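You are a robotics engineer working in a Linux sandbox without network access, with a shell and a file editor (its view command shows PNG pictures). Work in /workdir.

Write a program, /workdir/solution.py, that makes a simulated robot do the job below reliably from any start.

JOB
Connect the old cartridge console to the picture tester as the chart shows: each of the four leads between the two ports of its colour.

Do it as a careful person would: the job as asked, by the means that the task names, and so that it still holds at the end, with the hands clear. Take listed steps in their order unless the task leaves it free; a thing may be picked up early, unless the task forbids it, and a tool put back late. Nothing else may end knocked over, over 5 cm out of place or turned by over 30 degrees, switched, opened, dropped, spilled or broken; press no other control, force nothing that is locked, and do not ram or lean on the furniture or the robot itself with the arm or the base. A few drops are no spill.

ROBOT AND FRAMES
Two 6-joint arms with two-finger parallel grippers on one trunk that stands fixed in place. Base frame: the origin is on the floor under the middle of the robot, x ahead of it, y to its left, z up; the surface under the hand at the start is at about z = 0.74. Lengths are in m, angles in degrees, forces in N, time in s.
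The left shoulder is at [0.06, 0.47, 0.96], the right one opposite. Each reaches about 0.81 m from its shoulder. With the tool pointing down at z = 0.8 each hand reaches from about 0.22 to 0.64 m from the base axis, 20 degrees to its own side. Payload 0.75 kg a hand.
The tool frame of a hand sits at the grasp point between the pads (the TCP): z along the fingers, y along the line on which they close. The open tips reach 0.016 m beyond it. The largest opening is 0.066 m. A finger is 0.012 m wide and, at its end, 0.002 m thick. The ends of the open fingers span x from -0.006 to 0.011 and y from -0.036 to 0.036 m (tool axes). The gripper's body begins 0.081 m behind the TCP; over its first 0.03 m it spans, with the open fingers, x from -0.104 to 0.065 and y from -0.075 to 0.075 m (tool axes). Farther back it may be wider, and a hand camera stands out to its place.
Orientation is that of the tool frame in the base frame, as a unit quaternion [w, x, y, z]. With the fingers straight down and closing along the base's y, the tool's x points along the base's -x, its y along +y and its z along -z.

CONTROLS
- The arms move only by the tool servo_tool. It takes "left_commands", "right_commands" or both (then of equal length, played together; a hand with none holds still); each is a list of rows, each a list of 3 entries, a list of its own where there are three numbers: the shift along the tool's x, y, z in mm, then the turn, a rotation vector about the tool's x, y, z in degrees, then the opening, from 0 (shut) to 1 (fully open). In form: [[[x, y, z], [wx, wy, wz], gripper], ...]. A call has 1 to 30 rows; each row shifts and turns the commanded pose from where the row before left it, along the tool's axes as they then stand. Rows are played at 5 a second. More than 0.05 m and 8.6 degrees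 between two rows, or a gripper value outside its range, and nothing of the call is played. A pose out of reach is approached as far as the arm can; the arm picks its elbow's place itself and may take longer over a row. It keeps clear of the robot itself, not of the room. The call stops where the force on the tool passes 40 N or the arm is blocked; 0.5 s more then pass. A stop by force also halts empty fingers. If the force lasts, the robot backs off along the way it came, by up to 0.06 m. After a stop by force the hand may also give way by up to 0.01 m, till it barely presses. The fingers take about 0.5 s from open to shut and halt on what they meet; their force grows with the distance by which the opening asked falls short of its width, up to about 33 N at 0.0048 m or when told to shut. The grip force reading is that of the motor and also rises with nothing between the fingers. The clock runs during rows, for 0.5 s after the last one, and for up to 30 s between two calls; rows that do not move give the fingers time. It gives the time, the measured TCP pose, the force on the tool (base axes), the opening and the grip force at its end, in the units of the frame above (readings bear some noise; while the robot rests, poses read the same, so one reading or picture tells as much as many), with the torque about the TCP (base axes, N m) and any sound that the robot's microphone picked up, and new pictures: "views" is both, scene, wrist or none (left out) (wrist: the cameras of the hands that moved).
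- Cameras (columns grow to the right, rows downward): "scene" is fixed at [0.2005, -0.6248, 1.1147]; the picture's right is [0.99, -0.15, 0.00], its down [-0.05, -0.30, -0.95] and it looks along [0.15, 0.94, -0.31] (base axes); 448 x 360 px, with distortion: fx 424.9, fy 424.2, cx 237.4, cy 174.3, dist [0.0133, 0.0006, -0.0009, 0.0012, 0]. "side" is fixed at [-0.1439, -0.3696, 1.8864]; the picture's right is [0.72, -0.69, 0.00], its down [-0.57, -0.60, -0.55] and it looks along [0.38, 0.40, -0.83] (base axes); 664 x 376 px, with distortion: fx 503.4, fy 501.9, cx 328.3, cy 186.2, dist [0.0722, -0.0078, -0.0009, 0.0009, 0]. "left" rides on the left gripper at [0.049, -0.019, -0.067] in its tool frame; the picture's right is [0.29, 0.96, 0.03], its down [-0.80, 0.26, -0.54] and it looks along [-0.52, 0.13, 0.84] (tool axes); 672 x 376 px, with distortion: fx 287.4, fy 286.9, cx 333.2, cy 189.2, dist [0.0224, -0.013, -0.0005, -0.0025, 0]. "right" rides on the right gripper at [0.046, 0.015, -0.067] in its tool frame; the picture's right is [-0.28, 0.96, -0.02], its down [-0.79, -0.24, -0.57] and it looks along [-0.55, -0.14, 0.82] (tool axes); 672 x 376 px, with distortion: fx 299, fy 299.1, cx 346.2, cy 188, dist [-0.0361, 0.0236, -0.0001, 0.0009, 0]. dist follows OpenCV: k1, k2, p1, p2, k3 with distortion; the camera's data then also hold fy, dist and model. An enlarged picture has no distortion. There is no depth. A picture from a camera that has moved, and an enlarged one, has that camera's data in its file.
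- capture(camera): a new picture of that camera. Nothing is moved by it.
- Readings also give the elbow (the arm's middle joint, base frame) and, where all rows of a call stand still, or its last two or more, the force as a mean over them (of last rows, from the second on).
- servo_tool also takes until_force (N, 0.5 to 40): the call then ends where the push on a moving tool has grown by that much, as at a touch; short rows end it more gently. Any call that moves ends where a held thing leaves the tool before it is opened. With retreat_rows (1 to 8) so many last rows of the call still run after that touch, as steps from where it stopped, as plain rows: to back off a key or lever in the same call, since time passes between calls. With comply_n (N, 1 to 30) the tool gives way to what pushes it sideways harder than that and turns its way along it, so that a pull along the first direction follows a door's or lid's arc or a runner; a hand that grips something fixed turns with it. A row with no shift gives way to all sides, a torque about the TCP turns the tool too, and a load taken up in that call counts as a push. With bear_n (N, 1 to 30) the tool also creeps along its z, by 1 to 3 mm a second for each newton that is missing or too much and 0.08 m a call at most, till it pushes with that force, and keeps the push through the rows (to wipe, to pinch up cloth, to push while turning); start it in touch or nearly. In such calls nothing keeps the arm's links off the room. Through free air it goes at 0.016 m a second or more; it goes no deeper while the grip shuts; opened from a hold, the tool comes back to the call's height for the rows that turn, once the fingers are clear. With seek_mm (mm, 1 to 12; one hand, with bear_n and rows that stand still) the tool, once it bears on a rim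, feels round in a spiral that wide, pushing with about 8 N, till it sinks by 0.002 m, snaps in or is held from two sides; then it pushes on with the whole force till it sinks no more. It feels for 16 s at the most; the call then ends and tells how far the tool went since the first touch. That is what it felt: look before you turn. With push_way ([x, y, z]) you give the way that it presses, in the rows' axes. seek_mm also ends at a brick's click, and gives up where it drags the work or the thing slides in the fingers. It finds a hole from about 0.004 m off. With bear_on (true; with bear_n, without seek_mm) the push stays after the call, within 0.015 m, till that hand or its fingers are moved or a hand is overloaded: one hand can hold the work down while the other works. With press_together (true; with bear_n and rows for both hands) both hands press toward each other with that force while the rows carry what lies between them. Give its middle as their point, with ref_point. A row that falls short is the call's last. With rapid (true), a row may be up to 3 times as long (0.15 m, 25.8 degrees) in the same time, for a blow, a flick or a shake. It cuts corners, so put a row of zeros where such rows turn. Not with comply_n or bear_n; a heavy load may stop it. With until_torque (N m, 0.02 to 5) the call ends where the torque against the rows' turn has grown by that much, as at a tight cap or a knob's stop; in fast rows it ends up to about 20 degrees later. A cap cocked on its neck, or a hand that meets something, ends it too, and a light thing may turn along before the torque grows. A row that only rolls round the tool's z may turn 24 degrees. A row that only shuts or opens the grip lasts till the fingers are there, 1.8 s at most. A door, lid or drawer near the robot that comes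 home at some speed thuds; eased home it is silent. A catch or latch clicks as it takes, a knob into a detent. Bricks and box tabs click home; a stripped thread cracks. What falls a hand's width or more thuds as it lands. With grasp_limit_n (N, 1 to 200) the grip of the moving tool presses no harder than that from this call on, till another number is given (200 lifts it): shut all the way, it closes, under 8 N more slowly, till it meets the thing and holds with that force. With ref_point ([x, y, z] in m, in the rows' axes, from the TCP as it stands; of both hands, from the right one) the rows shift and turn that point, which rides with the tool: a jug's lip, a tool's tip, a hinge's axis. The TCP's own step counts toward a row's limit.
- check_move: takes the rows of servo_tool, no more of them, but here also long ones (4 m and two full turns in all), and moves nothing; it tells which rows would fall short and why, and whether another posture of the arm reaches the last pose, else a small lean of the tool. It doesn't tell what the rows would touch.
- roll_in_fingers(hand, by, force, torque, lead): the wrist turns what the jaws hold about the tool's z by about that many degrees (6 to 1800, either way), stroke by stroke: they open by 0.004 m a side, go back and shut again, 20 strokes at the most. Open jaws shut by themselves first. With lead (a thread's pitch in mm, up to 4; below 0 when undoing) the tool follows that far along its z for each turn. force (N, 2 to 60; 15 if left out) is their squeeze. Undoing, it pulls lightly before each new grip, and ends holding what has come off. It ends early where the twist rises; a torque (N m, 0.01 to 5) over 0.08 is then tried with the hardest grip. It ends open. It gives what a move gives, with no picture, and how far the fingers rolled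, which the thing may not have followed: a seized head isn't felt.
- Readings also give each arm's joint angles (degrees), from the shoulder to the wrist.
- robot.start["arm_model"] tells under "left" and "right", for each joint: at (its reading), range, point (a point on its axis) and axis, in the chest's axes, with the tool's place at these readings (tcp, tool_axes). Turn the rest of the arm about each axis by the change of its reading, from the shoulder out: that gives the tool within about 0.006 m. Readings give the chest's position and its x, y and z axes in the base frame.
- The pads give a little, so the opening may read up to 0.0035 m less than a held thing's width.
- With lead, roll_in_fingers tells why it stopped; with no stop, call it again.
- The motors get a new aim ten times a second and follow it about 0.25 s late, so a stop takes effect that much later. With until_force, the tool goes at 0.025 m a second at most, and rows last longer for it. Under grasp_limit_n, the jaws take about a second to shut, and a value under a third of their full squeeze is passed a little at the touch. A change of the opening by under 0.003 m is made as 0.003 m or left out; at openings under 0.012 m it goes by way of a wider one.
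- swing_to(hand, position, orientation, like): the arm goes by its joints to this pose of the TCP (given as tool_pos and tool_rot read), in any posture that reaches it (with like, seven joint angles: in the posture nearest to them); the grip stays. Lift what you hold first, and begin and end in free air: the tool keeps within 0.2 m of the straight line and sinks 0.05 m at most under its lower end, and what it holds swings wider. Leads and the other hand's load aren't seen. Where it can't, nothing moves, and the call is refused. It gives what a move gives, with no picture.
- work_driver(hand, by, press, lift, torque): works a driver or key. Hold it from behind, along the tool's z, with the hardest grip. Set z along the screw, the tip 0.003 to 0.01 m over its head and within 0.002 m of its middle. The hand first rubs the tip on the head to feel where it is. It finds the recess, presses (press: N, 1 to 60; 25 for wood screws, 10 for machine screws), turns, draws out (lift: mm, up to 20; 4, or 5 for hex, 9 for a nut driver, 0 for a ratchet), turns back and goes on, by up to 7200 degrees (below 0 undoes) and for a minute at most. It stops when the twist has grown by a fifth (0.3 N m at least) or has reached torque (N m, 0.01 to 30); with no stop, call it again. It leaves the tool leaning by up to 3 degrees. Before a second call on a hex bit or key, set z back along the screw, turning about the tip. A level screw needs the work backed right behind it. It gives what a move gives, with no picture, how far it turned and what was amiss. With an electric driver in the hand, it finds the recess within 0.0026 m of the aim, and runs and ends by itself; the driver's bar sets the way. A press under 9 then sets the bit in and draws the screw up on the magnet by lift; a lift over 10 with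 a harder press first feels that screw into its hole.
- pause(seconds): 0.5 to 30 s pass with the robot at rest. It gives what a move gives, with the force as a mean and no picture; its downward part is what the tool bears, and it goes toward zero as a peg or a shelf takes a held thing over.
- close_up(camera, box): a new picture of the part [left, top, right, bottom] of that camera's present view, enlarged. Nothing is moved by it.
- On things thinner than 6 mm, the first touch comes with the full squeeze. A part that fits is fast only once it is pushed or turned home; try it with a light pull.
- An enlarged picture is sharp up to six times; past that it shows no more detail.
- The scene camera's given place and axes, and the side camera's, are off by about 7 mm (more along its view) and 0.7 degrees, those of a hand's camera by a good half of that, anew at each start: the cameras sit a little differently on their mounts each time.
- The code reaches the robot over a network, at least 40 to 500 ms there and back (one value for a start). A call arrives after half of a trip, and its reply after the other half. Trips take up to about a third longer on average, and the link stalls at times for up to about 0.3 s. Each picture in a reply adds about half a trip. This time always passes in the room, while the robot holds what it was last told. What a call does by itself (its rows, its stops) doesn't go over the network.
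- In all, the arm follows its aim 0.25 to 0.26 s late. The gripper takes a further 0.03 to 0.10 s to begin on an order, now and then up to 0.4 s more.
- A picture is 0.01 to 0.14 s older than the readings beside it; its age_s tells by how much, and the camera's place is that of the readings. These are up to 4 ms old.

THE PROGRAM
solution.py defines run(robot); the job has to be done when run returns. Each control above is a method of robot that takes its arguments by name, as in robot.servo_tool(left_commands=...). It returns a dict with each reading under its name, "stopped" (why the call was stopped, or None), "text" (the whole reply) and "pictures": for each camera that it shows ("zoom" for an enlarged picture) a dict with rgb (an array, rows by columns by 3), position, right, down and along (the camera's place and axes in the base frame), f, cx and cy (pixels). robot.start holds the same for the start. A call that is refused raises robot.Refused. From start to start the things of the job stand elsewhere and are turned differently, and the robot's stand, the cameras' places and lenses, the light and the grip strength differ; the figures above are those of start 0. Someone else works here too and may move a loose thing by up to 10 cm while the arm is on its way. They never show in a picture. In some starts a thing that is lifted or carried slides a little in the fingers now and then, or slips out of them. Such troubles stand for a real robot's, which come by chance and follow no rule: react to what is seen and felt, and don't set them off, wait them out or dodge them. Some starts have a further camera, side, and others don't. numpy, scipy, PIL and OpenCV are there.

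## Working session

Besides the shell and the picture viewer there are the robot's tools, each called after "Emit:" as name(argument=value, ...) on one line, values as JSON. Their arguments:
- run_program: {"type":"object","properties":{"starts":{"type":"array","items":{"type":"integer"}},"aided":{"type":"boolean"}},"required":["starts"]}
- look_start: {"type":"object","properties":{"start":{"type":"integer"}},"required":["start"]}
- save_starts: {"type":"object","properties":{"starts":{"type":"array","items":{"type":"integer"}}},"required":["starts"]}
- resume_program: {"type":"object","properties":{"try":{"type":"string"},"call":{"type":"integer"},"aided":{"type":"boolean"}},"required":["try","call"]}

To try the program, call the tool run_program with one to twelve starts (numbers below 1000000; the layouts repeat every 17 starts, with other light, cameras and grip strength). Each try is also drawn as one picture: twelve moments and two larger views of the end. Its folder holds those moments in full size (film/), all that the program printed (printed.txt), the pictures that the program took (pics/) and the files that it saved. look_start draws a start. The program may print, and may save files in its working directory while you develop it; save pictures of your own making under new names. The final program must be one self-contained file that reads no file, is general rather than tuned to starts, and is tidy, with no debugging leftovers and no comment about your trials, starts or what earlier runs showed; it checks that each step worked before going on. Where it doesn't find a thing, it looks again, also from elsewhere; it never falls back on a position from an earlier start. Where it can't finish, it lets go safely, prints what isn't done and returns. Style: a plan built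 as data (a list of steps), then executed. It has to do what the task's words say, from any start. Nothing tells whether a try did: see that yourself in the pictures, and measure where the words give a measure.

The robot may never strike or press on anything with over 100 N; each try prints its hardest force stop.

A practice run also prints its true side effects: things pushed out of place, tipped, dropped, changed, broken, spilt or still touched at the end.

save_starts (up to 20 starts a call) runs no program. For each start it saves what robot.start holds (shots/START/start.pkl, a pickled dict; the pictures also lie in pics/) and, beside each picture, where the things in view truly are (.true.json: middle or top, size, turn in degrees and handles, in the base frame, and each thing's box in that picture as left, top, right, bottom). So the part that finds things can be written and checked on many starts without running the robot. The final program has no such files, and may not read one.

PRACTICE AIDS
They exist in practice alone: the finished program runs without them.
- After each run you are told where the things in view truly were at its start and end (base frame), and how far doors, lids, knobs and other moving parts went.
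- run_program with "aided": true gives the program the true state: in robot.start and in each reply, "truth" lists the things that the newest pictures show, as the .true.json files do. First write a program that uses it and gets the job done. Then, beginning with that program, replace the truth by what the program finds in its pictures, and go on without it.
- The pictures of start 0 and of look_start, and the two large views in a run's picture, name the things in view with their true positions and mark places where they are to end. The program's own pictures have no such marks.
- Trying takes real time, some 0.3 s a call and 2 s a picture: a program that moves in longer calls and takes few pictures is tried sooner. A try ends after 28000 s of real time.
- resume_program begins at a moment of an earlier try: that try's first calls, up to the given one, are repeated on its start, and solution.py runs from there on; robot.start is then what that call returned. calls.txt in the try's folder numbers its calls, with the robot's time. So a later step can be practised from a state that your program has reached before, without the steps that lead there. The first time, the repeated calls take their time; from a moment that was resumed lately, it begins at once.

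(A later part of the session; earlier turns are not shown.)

```bash
cd /workdir && ls && wc -l src/*.py && cat mk.sh && cat src/a_head.py
```

```text
__pycache__
an1.py
an10.py
an11.py
an2.py
an3.py
an4.py
an5.py
an6.py
an7.py
an8.py
an8b.py
an9.py
dev
dump.py
lib.py
mk.sh
mont.py
pics
rep.py
runs
sheet.py
shots
solution.py
src
src_v1
start0
t1.py
t10.py
t11.py
t12.py
t2.py
t3.py
t4.py
t5.py
t6.py
t7.py
t8.py
t9.py
v
  199 src/a_head.py
  180 src/b_vision.py
  107 src/c_find.py
  166 src/d_hand.py
   46 src/dv.py
  448 src/e_job.py
   41 src/f_run.py
   73 src/spy.py
 1260 total
#!/bin/bash
cd /workdir; cat src/a_head.py src/b_vision.py src/c_find.py src/d_hand.py src/e_job.py src/f_run.py src/dv.py src/spy.py ${1:-dev/wrap.py} > solution.py; python3 -m py_compile solution.py
"""Connect the cartridge console to the picture tester with the four coloured leads.

The right hand serves the tester and the left hand the console. A hand measures fingertips, plug
and port with its own camera, so the errors of the arm's readings cancel out.
Lengths are in metres unless multiplied by MM.
"""
from collections import namedtuple
from contextlib import suppress
from functools import cache
from itertools import combinations, product

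import cv2
import numpy as np
from scipy.spatial.transform import Rotation

MM = 1e-3
X, Y, Z = np.eye(3)

HAND_FOR = {"tester": "right", "console": "left"}
# Ports along each front panel, in mm to the left of its middle.
PORTS = {"tester": {"white": 72, "red": 32, "yellow": -14, "black": -72},
         "console": {"black": 70, "yellow": 10, "white": -30, "red": -70}}
RING, RING_INSIDE, HOLE, BLACK_RING = 8.52 * MM, 5.38 * MM, 4.68 * MM, 9.02 * MM
PORT_HEIGHT = 35 * MM
# Mixes of R, G and B in which each colour is brighter than its surroundings.
CHANNEL = {"red": (1, -1, 0), "yellow": (.5, .5, -1), "white": (.1, .3, .6), "black": (-.8, -.2, 0)}

# A plug's frame lies at its shoulder, with x along the metal barrel.
RADIUS = 6.03 * MM
BARREL = dict.fromkeys(CHANNEL, 7.85 * MM) | {"black": 9.55 * MM}
PLUG_WIDTH = (7.5 * MM, 11.2 * MM)       # what the gripper may read when shut on a plug
# Distances behind the shoulder, and the plug's radius there.
PROFILE = MM * np.array([[0, 27, 31, 31.5, 41], [6.03, 6.03, 5, 4.1, 2.6]])
# Edges of a fingertip in mm: their two ends, and the side on which the finger is not.
FINGER_EDGES = [((6, 2, 14), (10.8, 10.4, -8), (1, 1, 0)), ((5, 0.7, 16), (-5, 0.7, 16), (0, 0, 1)),
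                ((-6.5, 1.3, 14), (-10.3, 1.3, -8), (-1, 0, 0))]

CARTRIDGE, CARTRIDGE_WIDTH = MM * np.array([74, 0, 55]), (10 * MM, 21 * MM)

SURFACE = 0.74       # rough height of the table, good enough to aim a camera
TILT = 35            # lean of the hand over a plug, at which its camera sees the port
TRAVEL_HEIGHT = 0.86
TRIES, ROUNDS = 2, 2


class Setback(Exception):
    """A step did not work out and may be tried again."""


# ---------------------------------------------------------------- geometry

def unit(v):
    return v / np.linalg.norm(v, axis=-1, keepdims=True)


def rotation(vector):
    return cv2.Rodrigues(np.array(vector, float))[0]


def turn(axis, degrees):
    return rotation(axis * np.radians(degrees))


def rotation_vector(R):
    return Rotation.from_matrix(R).as_rotvec()


def angle_about(axis, a, b):
    """The turn about axis, in radians, that carries direction a to direction b."""
    return np.arctan2(axis @ np.cross(a, b), a @ b - (a @ axis) * (b @ axis))


class Pose:
    """A frame: its origin p and its axes, the columns of R."""

    def __init__(self, p=(0, 0, 0), R=np.eye(3)):
        self.p, self.R = np.array(p, float), R

    def __matmul__(self, other):
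        return Pose(self.at(other.p), self.R @ other.R)

    def at(self, points):
        return self.p + np.asarray(points) @ self.R.T

    def local(self, points):
        return (np.asarray(points) - self.p) @ self.R

    def inverse(self):
        return Pose(-self.p @ self.R, self.R.T)

    def moved(self, shift, spin=(0, 0, 0)):
        return Pose(self.p + shift, rotation(spin) @ self.R)

    def way_to(self, other):
        return np.r_[other.p - self.p, rotation_vector(other.R @ self.R.T)]

    def level(self):
        """The upright frame with the same origin and heading."""
        return Pose(self.p, rotation(Z * angle_about(Z, X, self.R[:, 0])))


class Chain:
    """Kinematics of one arm, with the elbow up and the wrist bent the positive way."""

    JOINTS = [0, 1, 3, 4, 5, 6]

    def __init__(self, model, chest):
        self.home = np.radians(model["at"])[self.JOINTS]
        self.limits = np.radians(model["range"])[self.JOINTS]
        self.axes = unit(np.array(model["axis"], float)[self.JOINTS])
        self.points = np.array(model["point"])[self.JOINTS] + chest
        self.tool = Pose(model["tcp"] + chest, rotation(rotation_vector(np.transpose(model["tool_axes"]))))
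        self.zero = self.posture(np.zeros(6))

    def posture(self, q):
        """The tool's pose, the joints' axes and a point on each."""
        link, axes, points = Pose(), [], []
        for axis, point, angle in zip(self.axes, self.points, q - self.home):
            axes.append(link.R @ axis)
            points.append(link.at(point))
            R = rotation(axis * angle)
            link = link @ Pose(point - R @ point, R)
        return link @ self.tool, np.array(axes), np.array(points)

    def pose(self, q):
        return self.posture(q)[0]

    def jacobian(self, q, point):
        """Shift and turn of a point of the tool for each radian of each joint."""
        tool, axes, points = self.posture(q)
        return np.c_[np.cross(axes, tool.at(point) - points), axes].T

    def joints(self, pose):
        """Joint angles for a pose; beyond reach, those of the stretched arm."""
        tool, axes, (base, shoulder, elbow, _, wrist, _) = self.zero
        goal = pose.at(tool.local(wrist))
        q = np.zeros(6)
        q[0] = angle_about(axes[0], wrist - base, goal - base)
        span = rotation(-axes[0] * q[0]) @ (goal - base) + base - shoulder
        upper, fore = elbow - shoulder, wrist - elbow
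        bend = (span @ span - upper @ upper - fore @ fore) / (2 * np.linalg.norm(upper) * np.linalg.norm(fore))
        q[2] = np.arccos(np.clip(bend, -1, 1)) - angle_about(axes[2], upper, fore)
        q[1] = angle_about(axes[1], upper + rotation(axes[2] * q[2]) @ fore, span)
        rest = pose.R @ tool.R.T
        for axis, angle in zip(axes[:3], q):
            rest = rotation(-axis * angle) @ rest
        q[4] = np.arccos(np.clip(axes[5] @ rest @ axes[5], -1, 1))
        q[3] = angle_about(axes[3], rotation(axes[4] * q[4]) @ axes[5], rest @ axes[5])
        rest = rotation(-axes[4] * q[4]) @ rotation(-axes[3] * q[3]) @ rest
        q[5] = angle_about(axes[5], axes[4], rest @ axes[4])
        return q

    def within_reach(self, pose):
        tool, _, (_, shoulder, _, _, wrist, _) = self.zero
        return np.linalg.norm(pose.at(tool.local(wrist)) - shoulder) < np.linalg.norm(wrist - shoulder)

    def leeway(self, pose):
        """Degrees left to the nearest joint limit, straight elbow or straight wrist."""
        q = self.joints(pose)
        lowest = np.maximum(self.limits[:, 0], np.radians([-180, -180, 25, -180, 8, -180]))
        return np.degrees(min(*(q - lowest), *(self.limits[:, 1] - q)))


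# Boxes round the parts of a hand in the tool frame: three for the fingers, then rail, camera, motor and wrist.
HAND_BOXES = MM * np.array([[(-6, -15, -15), (6, 15, 16)], [(-17, -26, -45), (17, 26, -15)],
                            [(-27, -38, -67), (27, 38, -45)], [(-30, -76, -95), (30, 76, -67)],
                            [(30, -30, -105), (69, 30, -64)], [(-108, -25, -130), (-30, 25, -92)],
                            [(-35, -40, -240), (35, 40, -95)]])
HAND_POINTS = np.array([point for box in HAND_BOXES for point in
                        product(*(np.linspace(low, high, int((high - low) / 0.04) + 2) for low, high in box.T))])
FINGERTIP = Pose(Z * 16 * MM)
ROBOT_PLATE = np.array([[(-1, -1, 0), (0.18, 1, 0.838)]])
# Boxes in the frame of a device's panel: its body first, then the chart behind it and the cartridge.
CHART = [(160, -110, -100), (300, 110, 250)]
BOXES = {"tester": MM * np.array([[(0, -107, -100), (103, 107, 48)], CHART]),
         "console": MM * np.array([[(0, -107, -100), (103, 107, 27)], CHART, [(66, -49, 0), (82, 49, 57)]])}
RIM = MM * np.array([*product((0, 51, 103), (-107, 107), (0,))])
PLUG_BOX = MM * np.array([[(-45, -3, -100), (0, 3, 3)]])


def distance(points, boxes):
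    """The least distance between points and boxes, negative if a point is inside."""
    beyond = np.maximum(boxes[:, :1] - points, points - boxes[:, 1:])
    return np.min(np.linalg.norm(np.maximum(beyond, 0), axis=-1) + np.minimum(beyond.max(-1), 0))


def facing(heading, tilt):
    """The tool's axes with its camera side toward the heading and its fingers tilted that way."""
    return turn(Z, heading) @ turn(Y, -tilt) @ turn(X, 180)


def grip_pose(tilt, roll=0, flip=0):
    """The tool's pose in the frame of a plug that it takes from the table."""
    R = facing(0, tilt) @ turn(Z, flip)
    corners = MM * np.array([[-6, 0, 16], [6, 0, 16]]) @ R.T
    place = [-10 * MM - corners[:, 0].max(), 0, -RADIUS - corners[:, 2].min()]
    return Pose(R=turn(X, roll)) @ Pose(place, R)
```

```bash
cd /workdir && cat src/d_hand.py
```

```text
# ---------------------------------------------------------------- moving a hand

def raised(pose):
    """The pose, lifted if need be till the gripper clears the devices and the robot's plate."""
    return pose.moved(Z * max(0, TRAVEL_HEIGHT - pose.at(HAND_POINTS)[:, 2].min()))


class Hand:
    """One arm with its gripper and camera. aim is the commanded pose, pose the measured one."""

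    STIFFNESS = np.array([64, 240, 250, 62, 110, 8])                # N m / rad
    PLAY = np.radians([0.15, 0.55, 0.35, 0.2, 0.2, 0.2])            # lag of a joint from friction

    def __init__(self, robot, side):
        self.robot, self.side = robot, side
        self.outward = 1 if side == "left" else -1
        self.chain = Chain(robot.start["arm_model"][side], np.array(robot.start["chest position"]))
        self.mount = np.zeros(3)
        self.opening = 1.0
        self.sounds = []
        self.lag = np.zeros(6)
        self.read(robot.start)
        self.aim = self.pose
        self.view = Picture(robot.start["pictures"][side], self.mount)
        self.view.camera = self.pose.inverse() @ self.view.camera

    def read(self, reply):
        w, *xyz = reply[self.side + "_tool_rot"]
        self.pose = Pose(reply[self.side + "_tool_pos"], Rotation.from_quat([*xyz, w]).as_matrix())
        self.q = np.radians(reply[self.side + "_joint angles"])[Chain.JOINTS]
        self.force = np.array(reply[self.side + "_contact_force"])
        self.width = reply[self.side + "_gripper_width"]
        if reply.get("heard"):
            self.sounds.append(str(reply["heard"]))

    def heard(self, sound):
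        return any(sound in text for text in self.sounds)

    def play(self, poses):
        """Pass through the poses, one row each."""
        for first in range(0, len(poses), 30):
            rows = []
            for pose in poses[first:first + 30]:
                step = self.aim.inverse() @ pose
                shift, spin = np.round(step.p / MM, 1), np.round(np.degrees(rotation_vector(step.R)), 2)
                rows.append([shift.tolist(), spin.tolist(), self.opening])
                before = self.chain.joints(self.aim)
                self.aim = self.aim @ Pose(shift * MM, rotation(np.radians(spin)))
                self.lag = np.clip(self.lag + self.chain.joints(self.aim) - before, -self.PLAY, self.PLAY)
            reply = self.robot.servo_tool(**{self.side + "_commands": rows})
            self.read(reply)
            if reply["stopped"] or "out of reach" in reply["text"]:
                self.aim = self.pose
                raise Setback(f"the {self.side} arm stopped: {reply['stopped'] or 'out of reach'}")

    def glide(self, goal, pace=0.025, rest=0):
        way = self.aim.way_to(goal)
        count = int(max(np.linalg.norm(way[:3]) / pace, np.linalg.norm(way[3:]) / 0.12)) + 1
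        self.play([self.aim.moved(*np.split(way * (i + 1) / count, 2)) for i in range(count)] + [goal] * rest)

    def travel(self, goal):
        """Go up, across and down."""
        if raised(self.aim).p[2] > self.aim.p[2] + 0.005:
            self.glide(raised(self.aim))
        end = self.chain.joints(raised(goal))
        for q in np.linspace(self.q, end, int(np.abs(end - self.q)[:5].max() / 0.6) + 2)[1:]:
            pose = raised(self.chain.pose(q))
            *xyz, w = Rotation.from_matrix(pose.R).as_quat().tolist()
            reply = self.robot.swing_to(hand=self.side, position=pose.p.tolist(), orientation=[w, *xyz],
                                        like=np.insert(np.degrees(q), 2, 0).tolist())
            self.lag = np.clip(q - self.q, -self.PLAY, self.PLAY)
            self.read(reply)
            self.aim = self.pose if reply["stopped"] else pose
            if reply["stopped"]:
                raise Setback(f"the {self.side} arm stopped: {reply['stopped']}")
        if self.aim.p[2] > goal.p[2] + 0.002:
            self.glide(goal)

    def nudge(self, point, way, pace=0.025):
        """Shift and turn a point of the tool by a little, taking up the joints' play."""
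        q = self.chain.joints(self.aim)
        weights = np.repeat([1 / (0.15 * MM), 1 / np.radians(0.7)], 3)
        J = self.chain.jacobian(q, point) * weights[:, None]
        step = np.linalg.solve(J.T @ J + np.diag(0.02 / self.PLAY ** 2), J.T @ (way * weights))
        step += (np.sign(step) * self.PLAY - self.lag) * np.minimum(1, np.abs(step) / np.radians(0.1))
        self.turn_joints(step, pace)

    def press(self, point, force):
        """Press with a point of the tool by so much more force."""
        self.turn_joints(force @ self.chain.jacobian(self.q, point)[:3] / self.STIFFNESS)

    def turn_joints(self, step, pace=0.025):
        q = self.chain.joints(self.aim)
        self.glide(self.aim.moved(*np.split(self.chain.pose(q).way_to(self.chain.pose(q + step)), 2)), pace)

    def settle(self, goal, part=Pose(), within=2 * MM, tries=5):
        """Bring a part of the tool to the goal by the readings; within may differ along the goal's axes."""
        for _ in range(tries):
            way = (self.pose @ part).way_to(goal)
            if np.linalg.norm(way[:3] @ goal.R / within) < 1 and np.linalg.norm(way[3:]) < np.radians(1.5):
                return
            self.nudge(part.p, way)

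    def touch_down(self, goal):
        """Sink toward the goal and on, till the table is felt."""
        self.settle(goal.moved(Z * 0.016))
        forces = []
        for _ in range(14):
            before = self.pose.p[2]
            way = self.pose.way_to(goal)
            way[2] = -3 * MM
            self.nudge(np.zeros(3), way)
            forces.append(self.force[2])
            say('     sink', mm(self.pose.p - goal.p), ff(self.force, 0))  #DEV
            if before - self.pose.p[2] < 1.2 * MM and forces[-1] > np.median(forces[:3]) + 3:
                return
        raise Setback("the table is not where it should be")

    def bear_down(self, force):
        """Sink until the hand presses with this force, and keep pressing."""
        reply = self.robot.servo_tool(**{self.side + "_commands": [[[0, 0, 0], [0, 0, 0], self.opening]] * 25},
                                      bear_n=force, push_way=(-Z @ self.pose.R).tolist(), bear_on=True)
        self.read(reply)
        self.aim = self.pose

    def grip(self, opening):
        self.opening = opening
        self.play([self.aim])

    def shoot(self, points=None):
        """A picture, enlarged to show just these points."""
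        low, high = np.zeros(2), self.view.size
        if points is not None:
            pixels = self.view.project(self.pose.local(points))
            low = np.clip(pixels.min(0), 0, self.view.size - 64)
            high = np.clip(pixels.max(0), low + 64, self.view.size)
        reply = self.robot.close_up(camera=self.side, box=[int(value) for value in (*low, *high)])
        return Picture(reply["pictures"]["zoom"], self.mount)

    def look(self, points=None):
        picture = self.shoot(points)
        for finger in finger_hulls(self.width):
            picture.hide(self.pose.at(finger))
        return picture

    def calibrate(self):
        """Tell from the fingertips how the camera sits on its bracket."""
        picture = self.shoot()
        fingers = find_fingers(picture, self.pose, self.width)
        if fingers:
            self.mount = (self.pose.p - fingers.p) @ picture.camera.R
            self.view.camera.p = self.view.camera.at(self.mount)

    def watch(self, point, distance, heading, tilt):
        """Go where the camera has the point between the fingertips, leaning as nearly so as it can."""
        spot = self.view.camera.p + unit(15 * MM * (X + Z) - self.view.camera.p) * distance
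        for less, swerve in product((0, 10, 20, 30), (0, 25, -25, 50, -50)):
            pose = raised(Pose(point, facing(heading + swerve, tilt - less)) @ Pose(-spot))
            if self.chain.leeway(pose) > 5:
                return self.travel(pose)
        raise Setback("no place to look from")

    def park(self):
        self.travel(Pose([0.34, 0.52 * self.outward, 0.98], facing(90 * self.outward, 0)))
```

```bash
cd /workdir && cat src/e_job.py
```

```text
# ---------------------------------------------------------------- the job

Teamwork = namedtuple("Teamwork", "margin roll hold")


class Station:
    """One device, the hand that serves it, and what is known of its four plugs."""

    def __init__(self, robot, device):
        self.device = device
        self.hand = Hand(robot, HAND_FOR[device])
        self.other = None
        self.panel = None
        self.lying = {}          # colour: where the plug was last seen on the table
        self.seated = set()
        self.held = None         # the held plug in the tool frame

    def port(self, colour):
        return self.panel @ Pose(Y * PORTS[self.device][colour] * MM)

    def lying_height(self):
        return self.panel.p[2] - PORT_HEIGHT + RADIUS

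    # ------------------------------------------------------------ looking

    def see_panel(self, guess, reach):
        picture = self.hand.look()
        if self.held:
            picture.hide((self.hand.pose @ self.held).at(plug_hull(0.04)))
        panel = find_panel(picture, self.device, guess, reach)
        note('panel', self, picture, panel)  #DEV
        self.panel = panel or self.panel
        return panel

    def seek_panel(self):
        hand = self.hand
        middle = self.panel.p if self.panel else np.array([0.44, 0.16 * hand.outward, SURFACE + PORT_HEIGHT])
        for ahead, aside in ((0, 0), (0.03, 0.12), (0.03, -0.12), (0.1, 0), (-0.06, 0)):
            guess = Pose(middle + (ahead, aside * hand.outward, 0))
            hand.watch(guess.p, 0.28, 0, 60)
            if not hand.mount.any() and not self.held:
                hand.calibrate()
            if hand.mount.any() and self.see_panel(guess, 0.17):
                hand.watch(self.panel.p, 0.19, 0, 50)
                if self.see_panel(self.panel, 0.04):
                    return
        raise Setback(f"the {self.device} is not to be seen")

    def look_at_table(self):
        """A picture in which the devices and the plugs in them are disregarded."""
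        picture = self.hand.look()
        for station in (self, self.other):
            picture.hide(station.panel.level().at(list(product((0.012, 0.25), (-0.095, 0.095), (-0.03, 0.045)))))
            for colour in station.seated:
                picture.hide(station.port(colour).at(list(product((-0.04, 0), (-0.012, 0.012), (0,)))))
        return picture

    def survey(self, colours):
        """Look for plugs from above, from more places if need be. Gives the last picture."""
        hand, missing = self.hand, set(colours)
        places = [(*self.lying[colour].p[:2], 0.27) for colour in colours if colour in self.lying]
        places += [(self.panel.p[0] + ahead, self.panel.p[1] + aside * hand.outward, 0.32)
                   for ahead, aside in ((-0.1, 0.13), (-0.1, 0.25), (-0.1, 0), (-0.18, 0.1), (-0.02, 0.2))]
        for *place, distance in places:
            centre = np.r_[place, self.lying_height()]
            hand.watch(centre, distance, 90 * hand.outward, 25)
            picture = self.look_at_table()
            for colour in sorted(missing):
                plug = find_plug(picture, colour, centre, 0.16)
                note('survey', self, picture, plug, colour)  #DEV
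                if plug:
                    self.lying[colour] = plug.level()
                    missing.remove(colour)
            if not missing:
                return picture
        raise Setback(f"no {' or '.join(sorted(missing))} plug is to be seen")

    def see_lying(self, colour, reach):
        plug = self.lying[colour]
        picture = self.look_at_table()
        plug = find_plug(picture, colour, plug.p, reach)
        note('lying', self, picture, plug, colour)  #DEV
        if not plug:
            raise Setback("the plug is not where it was")
        self.lying[colour] = plug.level()
        return self.lying[colour]

    def see_held(self, colour, reach):
        """Measure how the plug sits in the fingers."""
        hand, outline = self.hand, plug_outline(colour, 11 * MM)
        guess = hand.pose @ self.held
        span = (-11 * MM - reach, 9 * MM + reach)
        picture = hand.look(guess.at(list(product(span, span, (0,)))))
        wide = reach > 3 * MM
        start = search(picture, outline, guess, reach, np.arange(0.88, 1.13, 0.04) if wide else (1,),
                       (-6, 0, 6) if wide else (0,))
        fit = refine(picture, outline, start, guess, np.repeat([0.02, 0.15], 3))
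        note('held', self, picture, fit, colour)  #DEV
        if fit.share > 0.6 and fit.count > 30:
            self.held = hand.pose.inverse() @ fit.pose
            return True
        return False

    def see_port(self, colour):
        """Measure the panel again from close by."""
        hand, outline = self.hand, panel_outline(self.device)
        port = self.port(colour)
        picture = hand.look(port.at(list(product((-0.015, 0.01), (-0.075, 0.075), (0,)))))
        picture.hide((hand.pose @ self.held).at(plug_hull(0.04)))
        start = search(picture, outline, self.panel, 6 * MM, (0.96, 1, 1.04))
        for other in self.seated:
            picture.hide(start.at(plug_hull(0.04) + Y * PORTS[self.device][other] * MM))
        fit = refine(picture, outline, start, self.panel, np.array([0.01, 0.01, 0.01, 0.01, 0.01, 0.01]))
        note('port', self, picture, fit, colour)  #DEV
        if fit.share < 0.5 or fit.count < 30:
            raise Setback("the port is not where it was")
        self.panel = fit.pose

    # ------------------------------------------------------------ taking a plug

    def room(self, points, panel=None):
        """The distance of points from the device and the plugs in it."""
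        plugs = [PLUG_BOX + Y * PORTS[self.device][colour] * MM for colour in self.seated]
        return distance((panel or self.panel).level().local(points), np.vstack([BOXES[self.device], *plugs]))

    def clearance(self, pose):
        points = pose.at(HAND_POINTS)
        return min(distance(points, ROBOT_PLATE) + 0.015, self.room(points), self.other.room(points))

    def reachable(self, pose):
        return min(self.hand.chain.leeway(pose), self.hand.chain.leeway(raised(pose))) > 4

    def working_grip(self, plug, margin=0.018):
        """A grip on a lying plug in which it can go straight to its port, if there is room for one."""
        for roll in (0, 8, -8, 14, -14):
            grip = grip_pose(TILT, roll)
            if self.clearance(plug @ grip) > margin and self.reachable(plug @ grip):
                return grip
        return None

    def any_grip(self, plug):
        """The grip with the most room round it."""
        options = []
        for tilt, roll, flip in product((0, 15, -15, 30, -30), (0, 8, -8, 16, -16, 24, -24, 30, -30), (0, 180)):
            grip = grip_pose(tilt, roll, flip)
            room = min(self.clearance(plug @ grip), 0.02) / MM
            options.append((room - 0.3 * abs(roll) - 0.1 * abs(tilt) - flip / 90, room, grip))
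        for _, room, grip in sorted(options, key=lambda option: -option[0]):
            if room > -5 and self.reachable(plug @ grip):
                return grip
        raise Setback("there is no room to grip the plug")

    def take(self, colour, grip):
        hand = self.hand
        hand.travel((self.lying[colour] @ grip).moved(Z * 0.065))
        goal = self.see_lying(colour, 0.04) @ grip
        hand.settle(goal.moved(Z * 0.025), within=4 * MM)
        goal = self.see_lying(colour, 0.015) @ grip
        hand.grip(0.36)
        hand.touch_down(goal)
        note('down', self, goal, grip, colour)  #DEV
        hand.grip(0)
        note('shut', self)  #DEV
        if hand.width > PLUG_WIDTH[1]:
            # Another lead lies alongside: close above it.
            higher = hand.pose.moved(Z * 3.5 * MM)
            hand.grip(0.36)
            hand.settle(higher, within=MM)
            hand.grip(0)
            note('shut', self)  #DEV
        if not PLUG_WIDTH[0] < hand.width < PLUG_WIDTH[1]:
            raise Setback("the fingers did not close on the plug alone")
        self.held = grip.inverse()
        hand.glide(hand.pose.moved(Z * 0.05 - self.lying[colour].R[:, 0] * 0.01))

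    def set_aside(self, colour, picture):
        """Put the held plug on a bare part of the table where there is room for a working grip."""
        plug = self.lying[colour]
        far = self.other.port(colour) if colour in self.other.seated else self.other.lying.get(colour, self.other.panel)
        slack = max(0.55, np.linalg.norm(plug.p - far.p) - 0.01)

        def cost(option):
            place, clutter = option
            way = plug.way_to(place)
            drag = max(0, np.linalg.norm(place.p - far.p) - slack)
            return 2 * clutter + np.linalg.norm(way[:3]) + 0.05 * abs(way[5]) + 5 * drag

        grip = self.held.inverse()
        for place, clutter in sorted(bare_places(picture, colour, plug.p), key=cost):
            if (self.clearance(place @ grip) > 0.02 and self.working_grip(place, 0.03)
                    and self.reachable(place @ grip)):
                break
        else:
            raise Setback("there is no bare place for the plug")
        note('lay', self, picture, place, colour, clutter)  #DEV
        self.lying[colour] = place
        self.put_down(place)

    def put_down(self, place):
        goal = place @ self.held.inverse()
        self.hand.travel(goal.moved(Z * 0.03))
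        self.hand.touch_down(goal)
        self.let_go()

    def let_go(self):
        hand = self.hand
        hand.glide(hand.pose)
        hand.grip(max(hand.opening, 0.36))
        self.held = None
        hand.glide(raised(hand.pose))
        hand.grip(1.0)

    def fetch(self, colour):
        """Get the plug into a working grip, moving it to a better place first if need be."""
        for _ in range(3):
            picture = self.survey([colour])
            grip = self.working_grip(self.lying[colour])
            if grip:
                return self.take(colour, grip)
            self.take(colour, self.any_grip(self.lying[colour]))
            self.set_aside(colour, picture)
        raise Setback("the plug does not stay where it can be gripped")

    # ------------------------------------------------------------ steadying the device

    def plugging_pose(self, colour, roll):
        """The tool's pose in the frame of the panel when its plug is home."""
        return Pose(Y * PORTS[self.device][colour] * MM, turn(X, roll)) @ grip_pose(TILT)

    def comfort(self, panel, colour, roll):
        """How well a roll about the plug suits the arm, in degrees of leeway."""
        pose = panel @ self.plugging_pose(colour, roll)
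        poses = [pose.moved(panel.R @ offset * MM) for offset in ((-38, 0, 70), (-20, 0, 0), (15, 0, 0))]
        room = distance(poses[1].at(HAND_POINTS), ROBOT_PLATE) / MM
        return min(20, *map(self.hand.chain.leeway, poses)) + min(room - 5, 0)

    @cache
    def holds(self, colour, roll):
        """Poses, in the frame of the panel, in which the other hand can press on the top beside this one."""
        inward, busy, holds = -self.hand.outward, self.plugging_pose(colour, roll), []
        for depth, tilt, heading, spin in product((35, 50, 65), (25, 35, 45, 55, 62), range(30, 121, 10),
                                                  (75, 90, 120, -60, -90, -105)):
            spot = [depth * MM, (72 if depth < 60 else 78) * MM * inward, BOXES[self.device][0, 1, 2]]
            pose = Pose(spot, facing(-inward * heading, tilt) @ turn(Z, -inward * spin)) @ FINGERTIP.inverse()
            gap = min(distance(a.local(b.at(HAND_POINTS)), HAND_BOXES) for a, b in ((busy, pose), (pose, busy)))
            holds.append((gap - 0.012, pose))
        return sorted(holds, key=lambda hold: -hold[0])

    def teamwork(self, panel, colour):
        """The roll of this hand and the hold of the other that leave the widest margin all round."""
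        chain, best = self.other.hand.chain, Teamwork(0, None, None)
        for roll in np.multiply((0, 15, -15, 25, 35), -self.hand.outward):
            comfort = self.comfort(panel, colour, roll) * 2 * MM
            for gap, hold in self.holds(colour, roll):
                if min(gap, comfort) <= best.margin:
                    break
                pose = panel @ hold
                if chain.within_reach(pose):
                    points = pose.at(HAND_POINTS[HAND_POINTS[:, 2] < -0.05])
                    margin = min(gap, comfort, self.room(points, panel), self.other.room(points))
                    if margin > best.margin and (leeway := chain.leeway(pose) * 3 * MM) > best.margin:
                        best = Teamwork(min(margin, leeway), roll, hold)
        return best

    def workplace(self):
        """The nearest place for the device at which both hands can work on it."""
        panel, other, inward = self.panel.level(), self.other.panel.level(), -self.hand.outward
        colours = sorted(CHANNEL, key=lambda colour: -PORTS[self.device][colour] * inward)
        if all(self.teamwork(panel, colour).margin > 0.011 for colour in colours):
            return None
        middle = Pose(RIM.mean(0))
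        places = [(panel @ middle).moved(MM * np.array([x, y * inward, 0]), Z * np.radians(angle) * inward)
                  @ middle.inverse() for x, y, angle in product(range(-75, 1, 15), range(-30, 91, 15), range(0, 50, 6))]
        rearmost = max(panel.at(RIM)[:, 0].max() + 0.01, other.at(RIM)[:, 0].max() - 0.01)
        for place in sorted(places, key=lambda place: np.linalg.norm(place.at(RIM) - panel.at(RIM))):
            if (place.at(RIM)[:, 0].max() < rearmost
                    and min(self.other.room(place.at(RIM)), self.room(other.at(RIM), place)) > 0.02
                    and all(self.teamwork(place, colour).margin > 0.018 for colour in colours)):
                return place
        return None

    def slide(self, place):
        """Take the console by its cartridge and slide it to a place."""
        hand = self.hand
        grip = max((Pose(CARTRIDGE, facing(heading, 0)) for heading in (90, -90)),
                   key=lambda grip: min(hand.chain.leeway(panel @ grip) for panel in (self.panel, place)))
        goal = self.panel.level() @ grip
        hand.travel(goal.moved(Z * 0.04))
        hand.settle(goal.moved(Z * 0.03), within=4 * MM)
        hand.settle(goal, within=3 * MM)
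        hand.grip(0)
        note('shut', self); hand.look()  #DEV
        if not CARTRIDGE_WIDTH[0] < hand.width < CARTRIDGE_WIDTH[1]:
            raise Setback("the fingers did not close on the cartridge")
        motion = place.moved(Z * (self.panel.p[2] - place.p[2])) @ self.panel.level().inverse()
        goal = motion @ hand.pose
        hand.glide(motion @ hand.aim, 6 * MM)
        note('slid', self, mm(hand.pose.way_to(goal)), ff(hand.force))  #DEV
        hand.settle(goal, within=4 * MM, tries=3)
        note('slid', self, mm(hand.pose.way_to(goal)), ff(hand.force), hand.width); hand.look()  #DEV
        hand.grip(1.0)
        self.let_go()
        self.seek_panel()
        note('slid', self, mm(self.panel.way_to(place)), tdev(SPY[0], self.device))  #DEV

    def draw_near(self):
        for _ in range(3):
            place = self.workplace()
            note('workplace', self, place and [mm(self.panel.level().way_to(place))])  #DEV
            if not place:
                break
            self.slide(place)

    def steady(self, hold):
        """Have the other hand press on the device."""
        helper = self.other.hand
        spot = self.panel.at(Y * 0.04 * helper.outward)
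        helper.watch(spot, 0.19, np.degrees(angle_about(Z, X, self.panel.R[:, 0])) - 45 * helper.outward, 55)
        picture = helper.look()
        panel = find_panel(picture, self.device, self.panel, 0.04)
        note('panel', self, picture, panel)  #DEV
        goal = (panel or self.panel).level() @ hold
        helper.grip(0)
        helper.travel(goal.moved(Z * 0.04))
        helper.settle(goal.moved(Z * 0.025), FINGERTIP, 4 * MM, 3)
        note('hover', self, mm(helper.pose.p - goal.p), ff(helper.force), ff(np.degrees(helper.q), 0))  #DEV
        helper.bear_down(20)
        note('bear', self, mm(helper.pose.p - goal.p), ff(helper.force), ff(np.degrees(helper.q), 0)); helper.look()  #DEV

    # ------------------------------------------------------------ plugging it in

    def tip(self, colour):
        return self.held @ Pose(X * BARREL[colour])

    def offset(self, colour):
        """The plug's tip as seen from the mouth of its port."""
        return self.port(colour).local((self.hand.pose @ self.tip(colour)).p)

    def line_up(self, colour, offset, roll):
        """The pose of the plug's tip at an offset in mm from its port."""
        return self.port(colour) @ Pose(np.multiply(offset, MM), turn(X, roll))

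    def approach(self, colour, roll):
        """Bring the plug in front of its port."""
        hand = self.hand
        above = turn(X, roll) @ (-30, 0, 70)
        hand.travel(self.line_up(colour, above, roll) @ self.tip(colour).inverse())
        if not self.see_panel(self.panel, 0.03):
            raise Setback("the port is not to be seen")
        if not self.see_held(colour, 9 * MM):
            raise Setback("the plug does not sit right in the fingers")
        note('roll', self, roll)  #DEV
        hand.settle(self.line_up(colour, (-12, 0, 4), roll), self.tip(colour), 3 * MM)
        self.see_held(colour, MM)
        self.see_port(colour)

    def enter(self, colour, roll):
        """Put the tip into the port, feeling round if it meets the rim. Gives the force before touch."""
        hand = self.hand
        for aside, up in ((0, 0), (0, 2), (0, -2), (0, 0), (0, 4), (0, -4), (2, 0), (-2, 0)):
            for _ in range(3):
                hand.settle(self.line_up(colour, (-3, aside, up), roll), self.tip(colour), MM * np.array([2, 0.6, 0.6]), 8)
                self.see_port(colour)
                if np.linalg.norm(self.offset(colour)[1:] / MM - (aside, up)) < 0.9:
                    break
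            tip, axis = self.tip(colour), self.panel.R[:, 0]
            for _ in range(6):
                depth = self.offset(colour)[0] / MM
                if depth > -0.7:
                    break
                hand.nudge(tip.p, (hand.pose @ tip).way_to(self.line_up(colour, (depth + 1.5, aside, up), roll)))
                note('adv', self, colour)  #DEV
            idle = hand.force
            for _ in range(2):
                hand.press(tip.p, axis * 3.5)
                note('feel', self, colour)  #DEV
            self.see_held(colour, 2 * MM)
            self.see_port(colour)
            if self.offset(colour)[0] > 0.9 * MM:
                return idle
            hand.press(tip.p, axis * -7)
            hand.nudge(tip.p, np.r_[axis * -3 * MM, 0, 0, 0])
        raise Setback("the plug does not find its port")

    def push_home(self, colour, idle):
        hand = self.hand
        tip = self.tip(colour)
        for force in np.arange(7, 30, 1.2):
            if hand.heard("snap"):
                return
            if self.offset(colour)[0] > BARREL[colour] + 4 * MM:
                break
            wanted = self.panel.level().R @ (force, 0, 0)
            hand.press(tip.p, 0.7 * (wanted - (idle - hand.force)))
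            note('push %.0f' % force, self, colour)  #DEV
        raise Setback("the plug does not snap in")

    def connect(self, colour):
        self.fetch(colour)
        margin, roll, hold = self.teamwork(self.panel.level(), colour)
        note('hold', self, round(margin * 1000), roll, hold and [mm(hold.at(FINGERTIP.p), 0), ff(hold.R[:, 2], 2), ff(hold.R[:, 0], 2)])  #DEV
        self.steady(hold)
        self.approach(colour, roll)
        self.hand.sounds.clear()
        self.push_home(colour, self.enter(colour, roll))
        note('seated', self, colour)  #DEV
        self.let_go()
        self.seated.add(colour)
        self.hand.park()
        self.other.let_go()
        self.other.hand.park()

    def inspect(self):
        """Look at the panel, and count as seated only the plugs that are seen right home."""
        self.seek_panel()
        picture = self.hand.look(self.panel.at(list(product((-0.05, 0.01), (-0.09, 0.09), (0,)))))
        for colour in sorted(self.seated):
            port, outline = self.port(colour), plug_outline(colour, 40 * MM)
            fit = refine(picture, outline, search(picture, outline, port, 8 * MM), port, np.repeat([0.003, 0.02], 3))
            note('inspect', self, picture, fit, colour)  #DEV
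            if fit.count < 25 or port.local(fit.pose.p)[0] < -4 * MM:
                self.seated.remove(colour)
        self.hand.park()

    def rest(self):
        self.hand.park()

    def explore(self):
        self.seek_panel()
        self.hand.park()

    def count_plugs(self):
        self.survey(CHANNEL)
        self.hand.park()

    def recover(self, colour):
        """Put a held plug back where it lay and get the hand clear."""
        hand = self.hand
        try:
            if self.held and hand.width > PLUG_WIDTH[0]:
                if np.linalg.norm(self.offset(colour)) < 0.02:
                    hand.glide(hand.pose.moved(self.panel.R[:, 0] * -0.025), 0.005)
                self.put_down(self.lying[colour])
        finally:
            self.let_go()
            hand.park()
```

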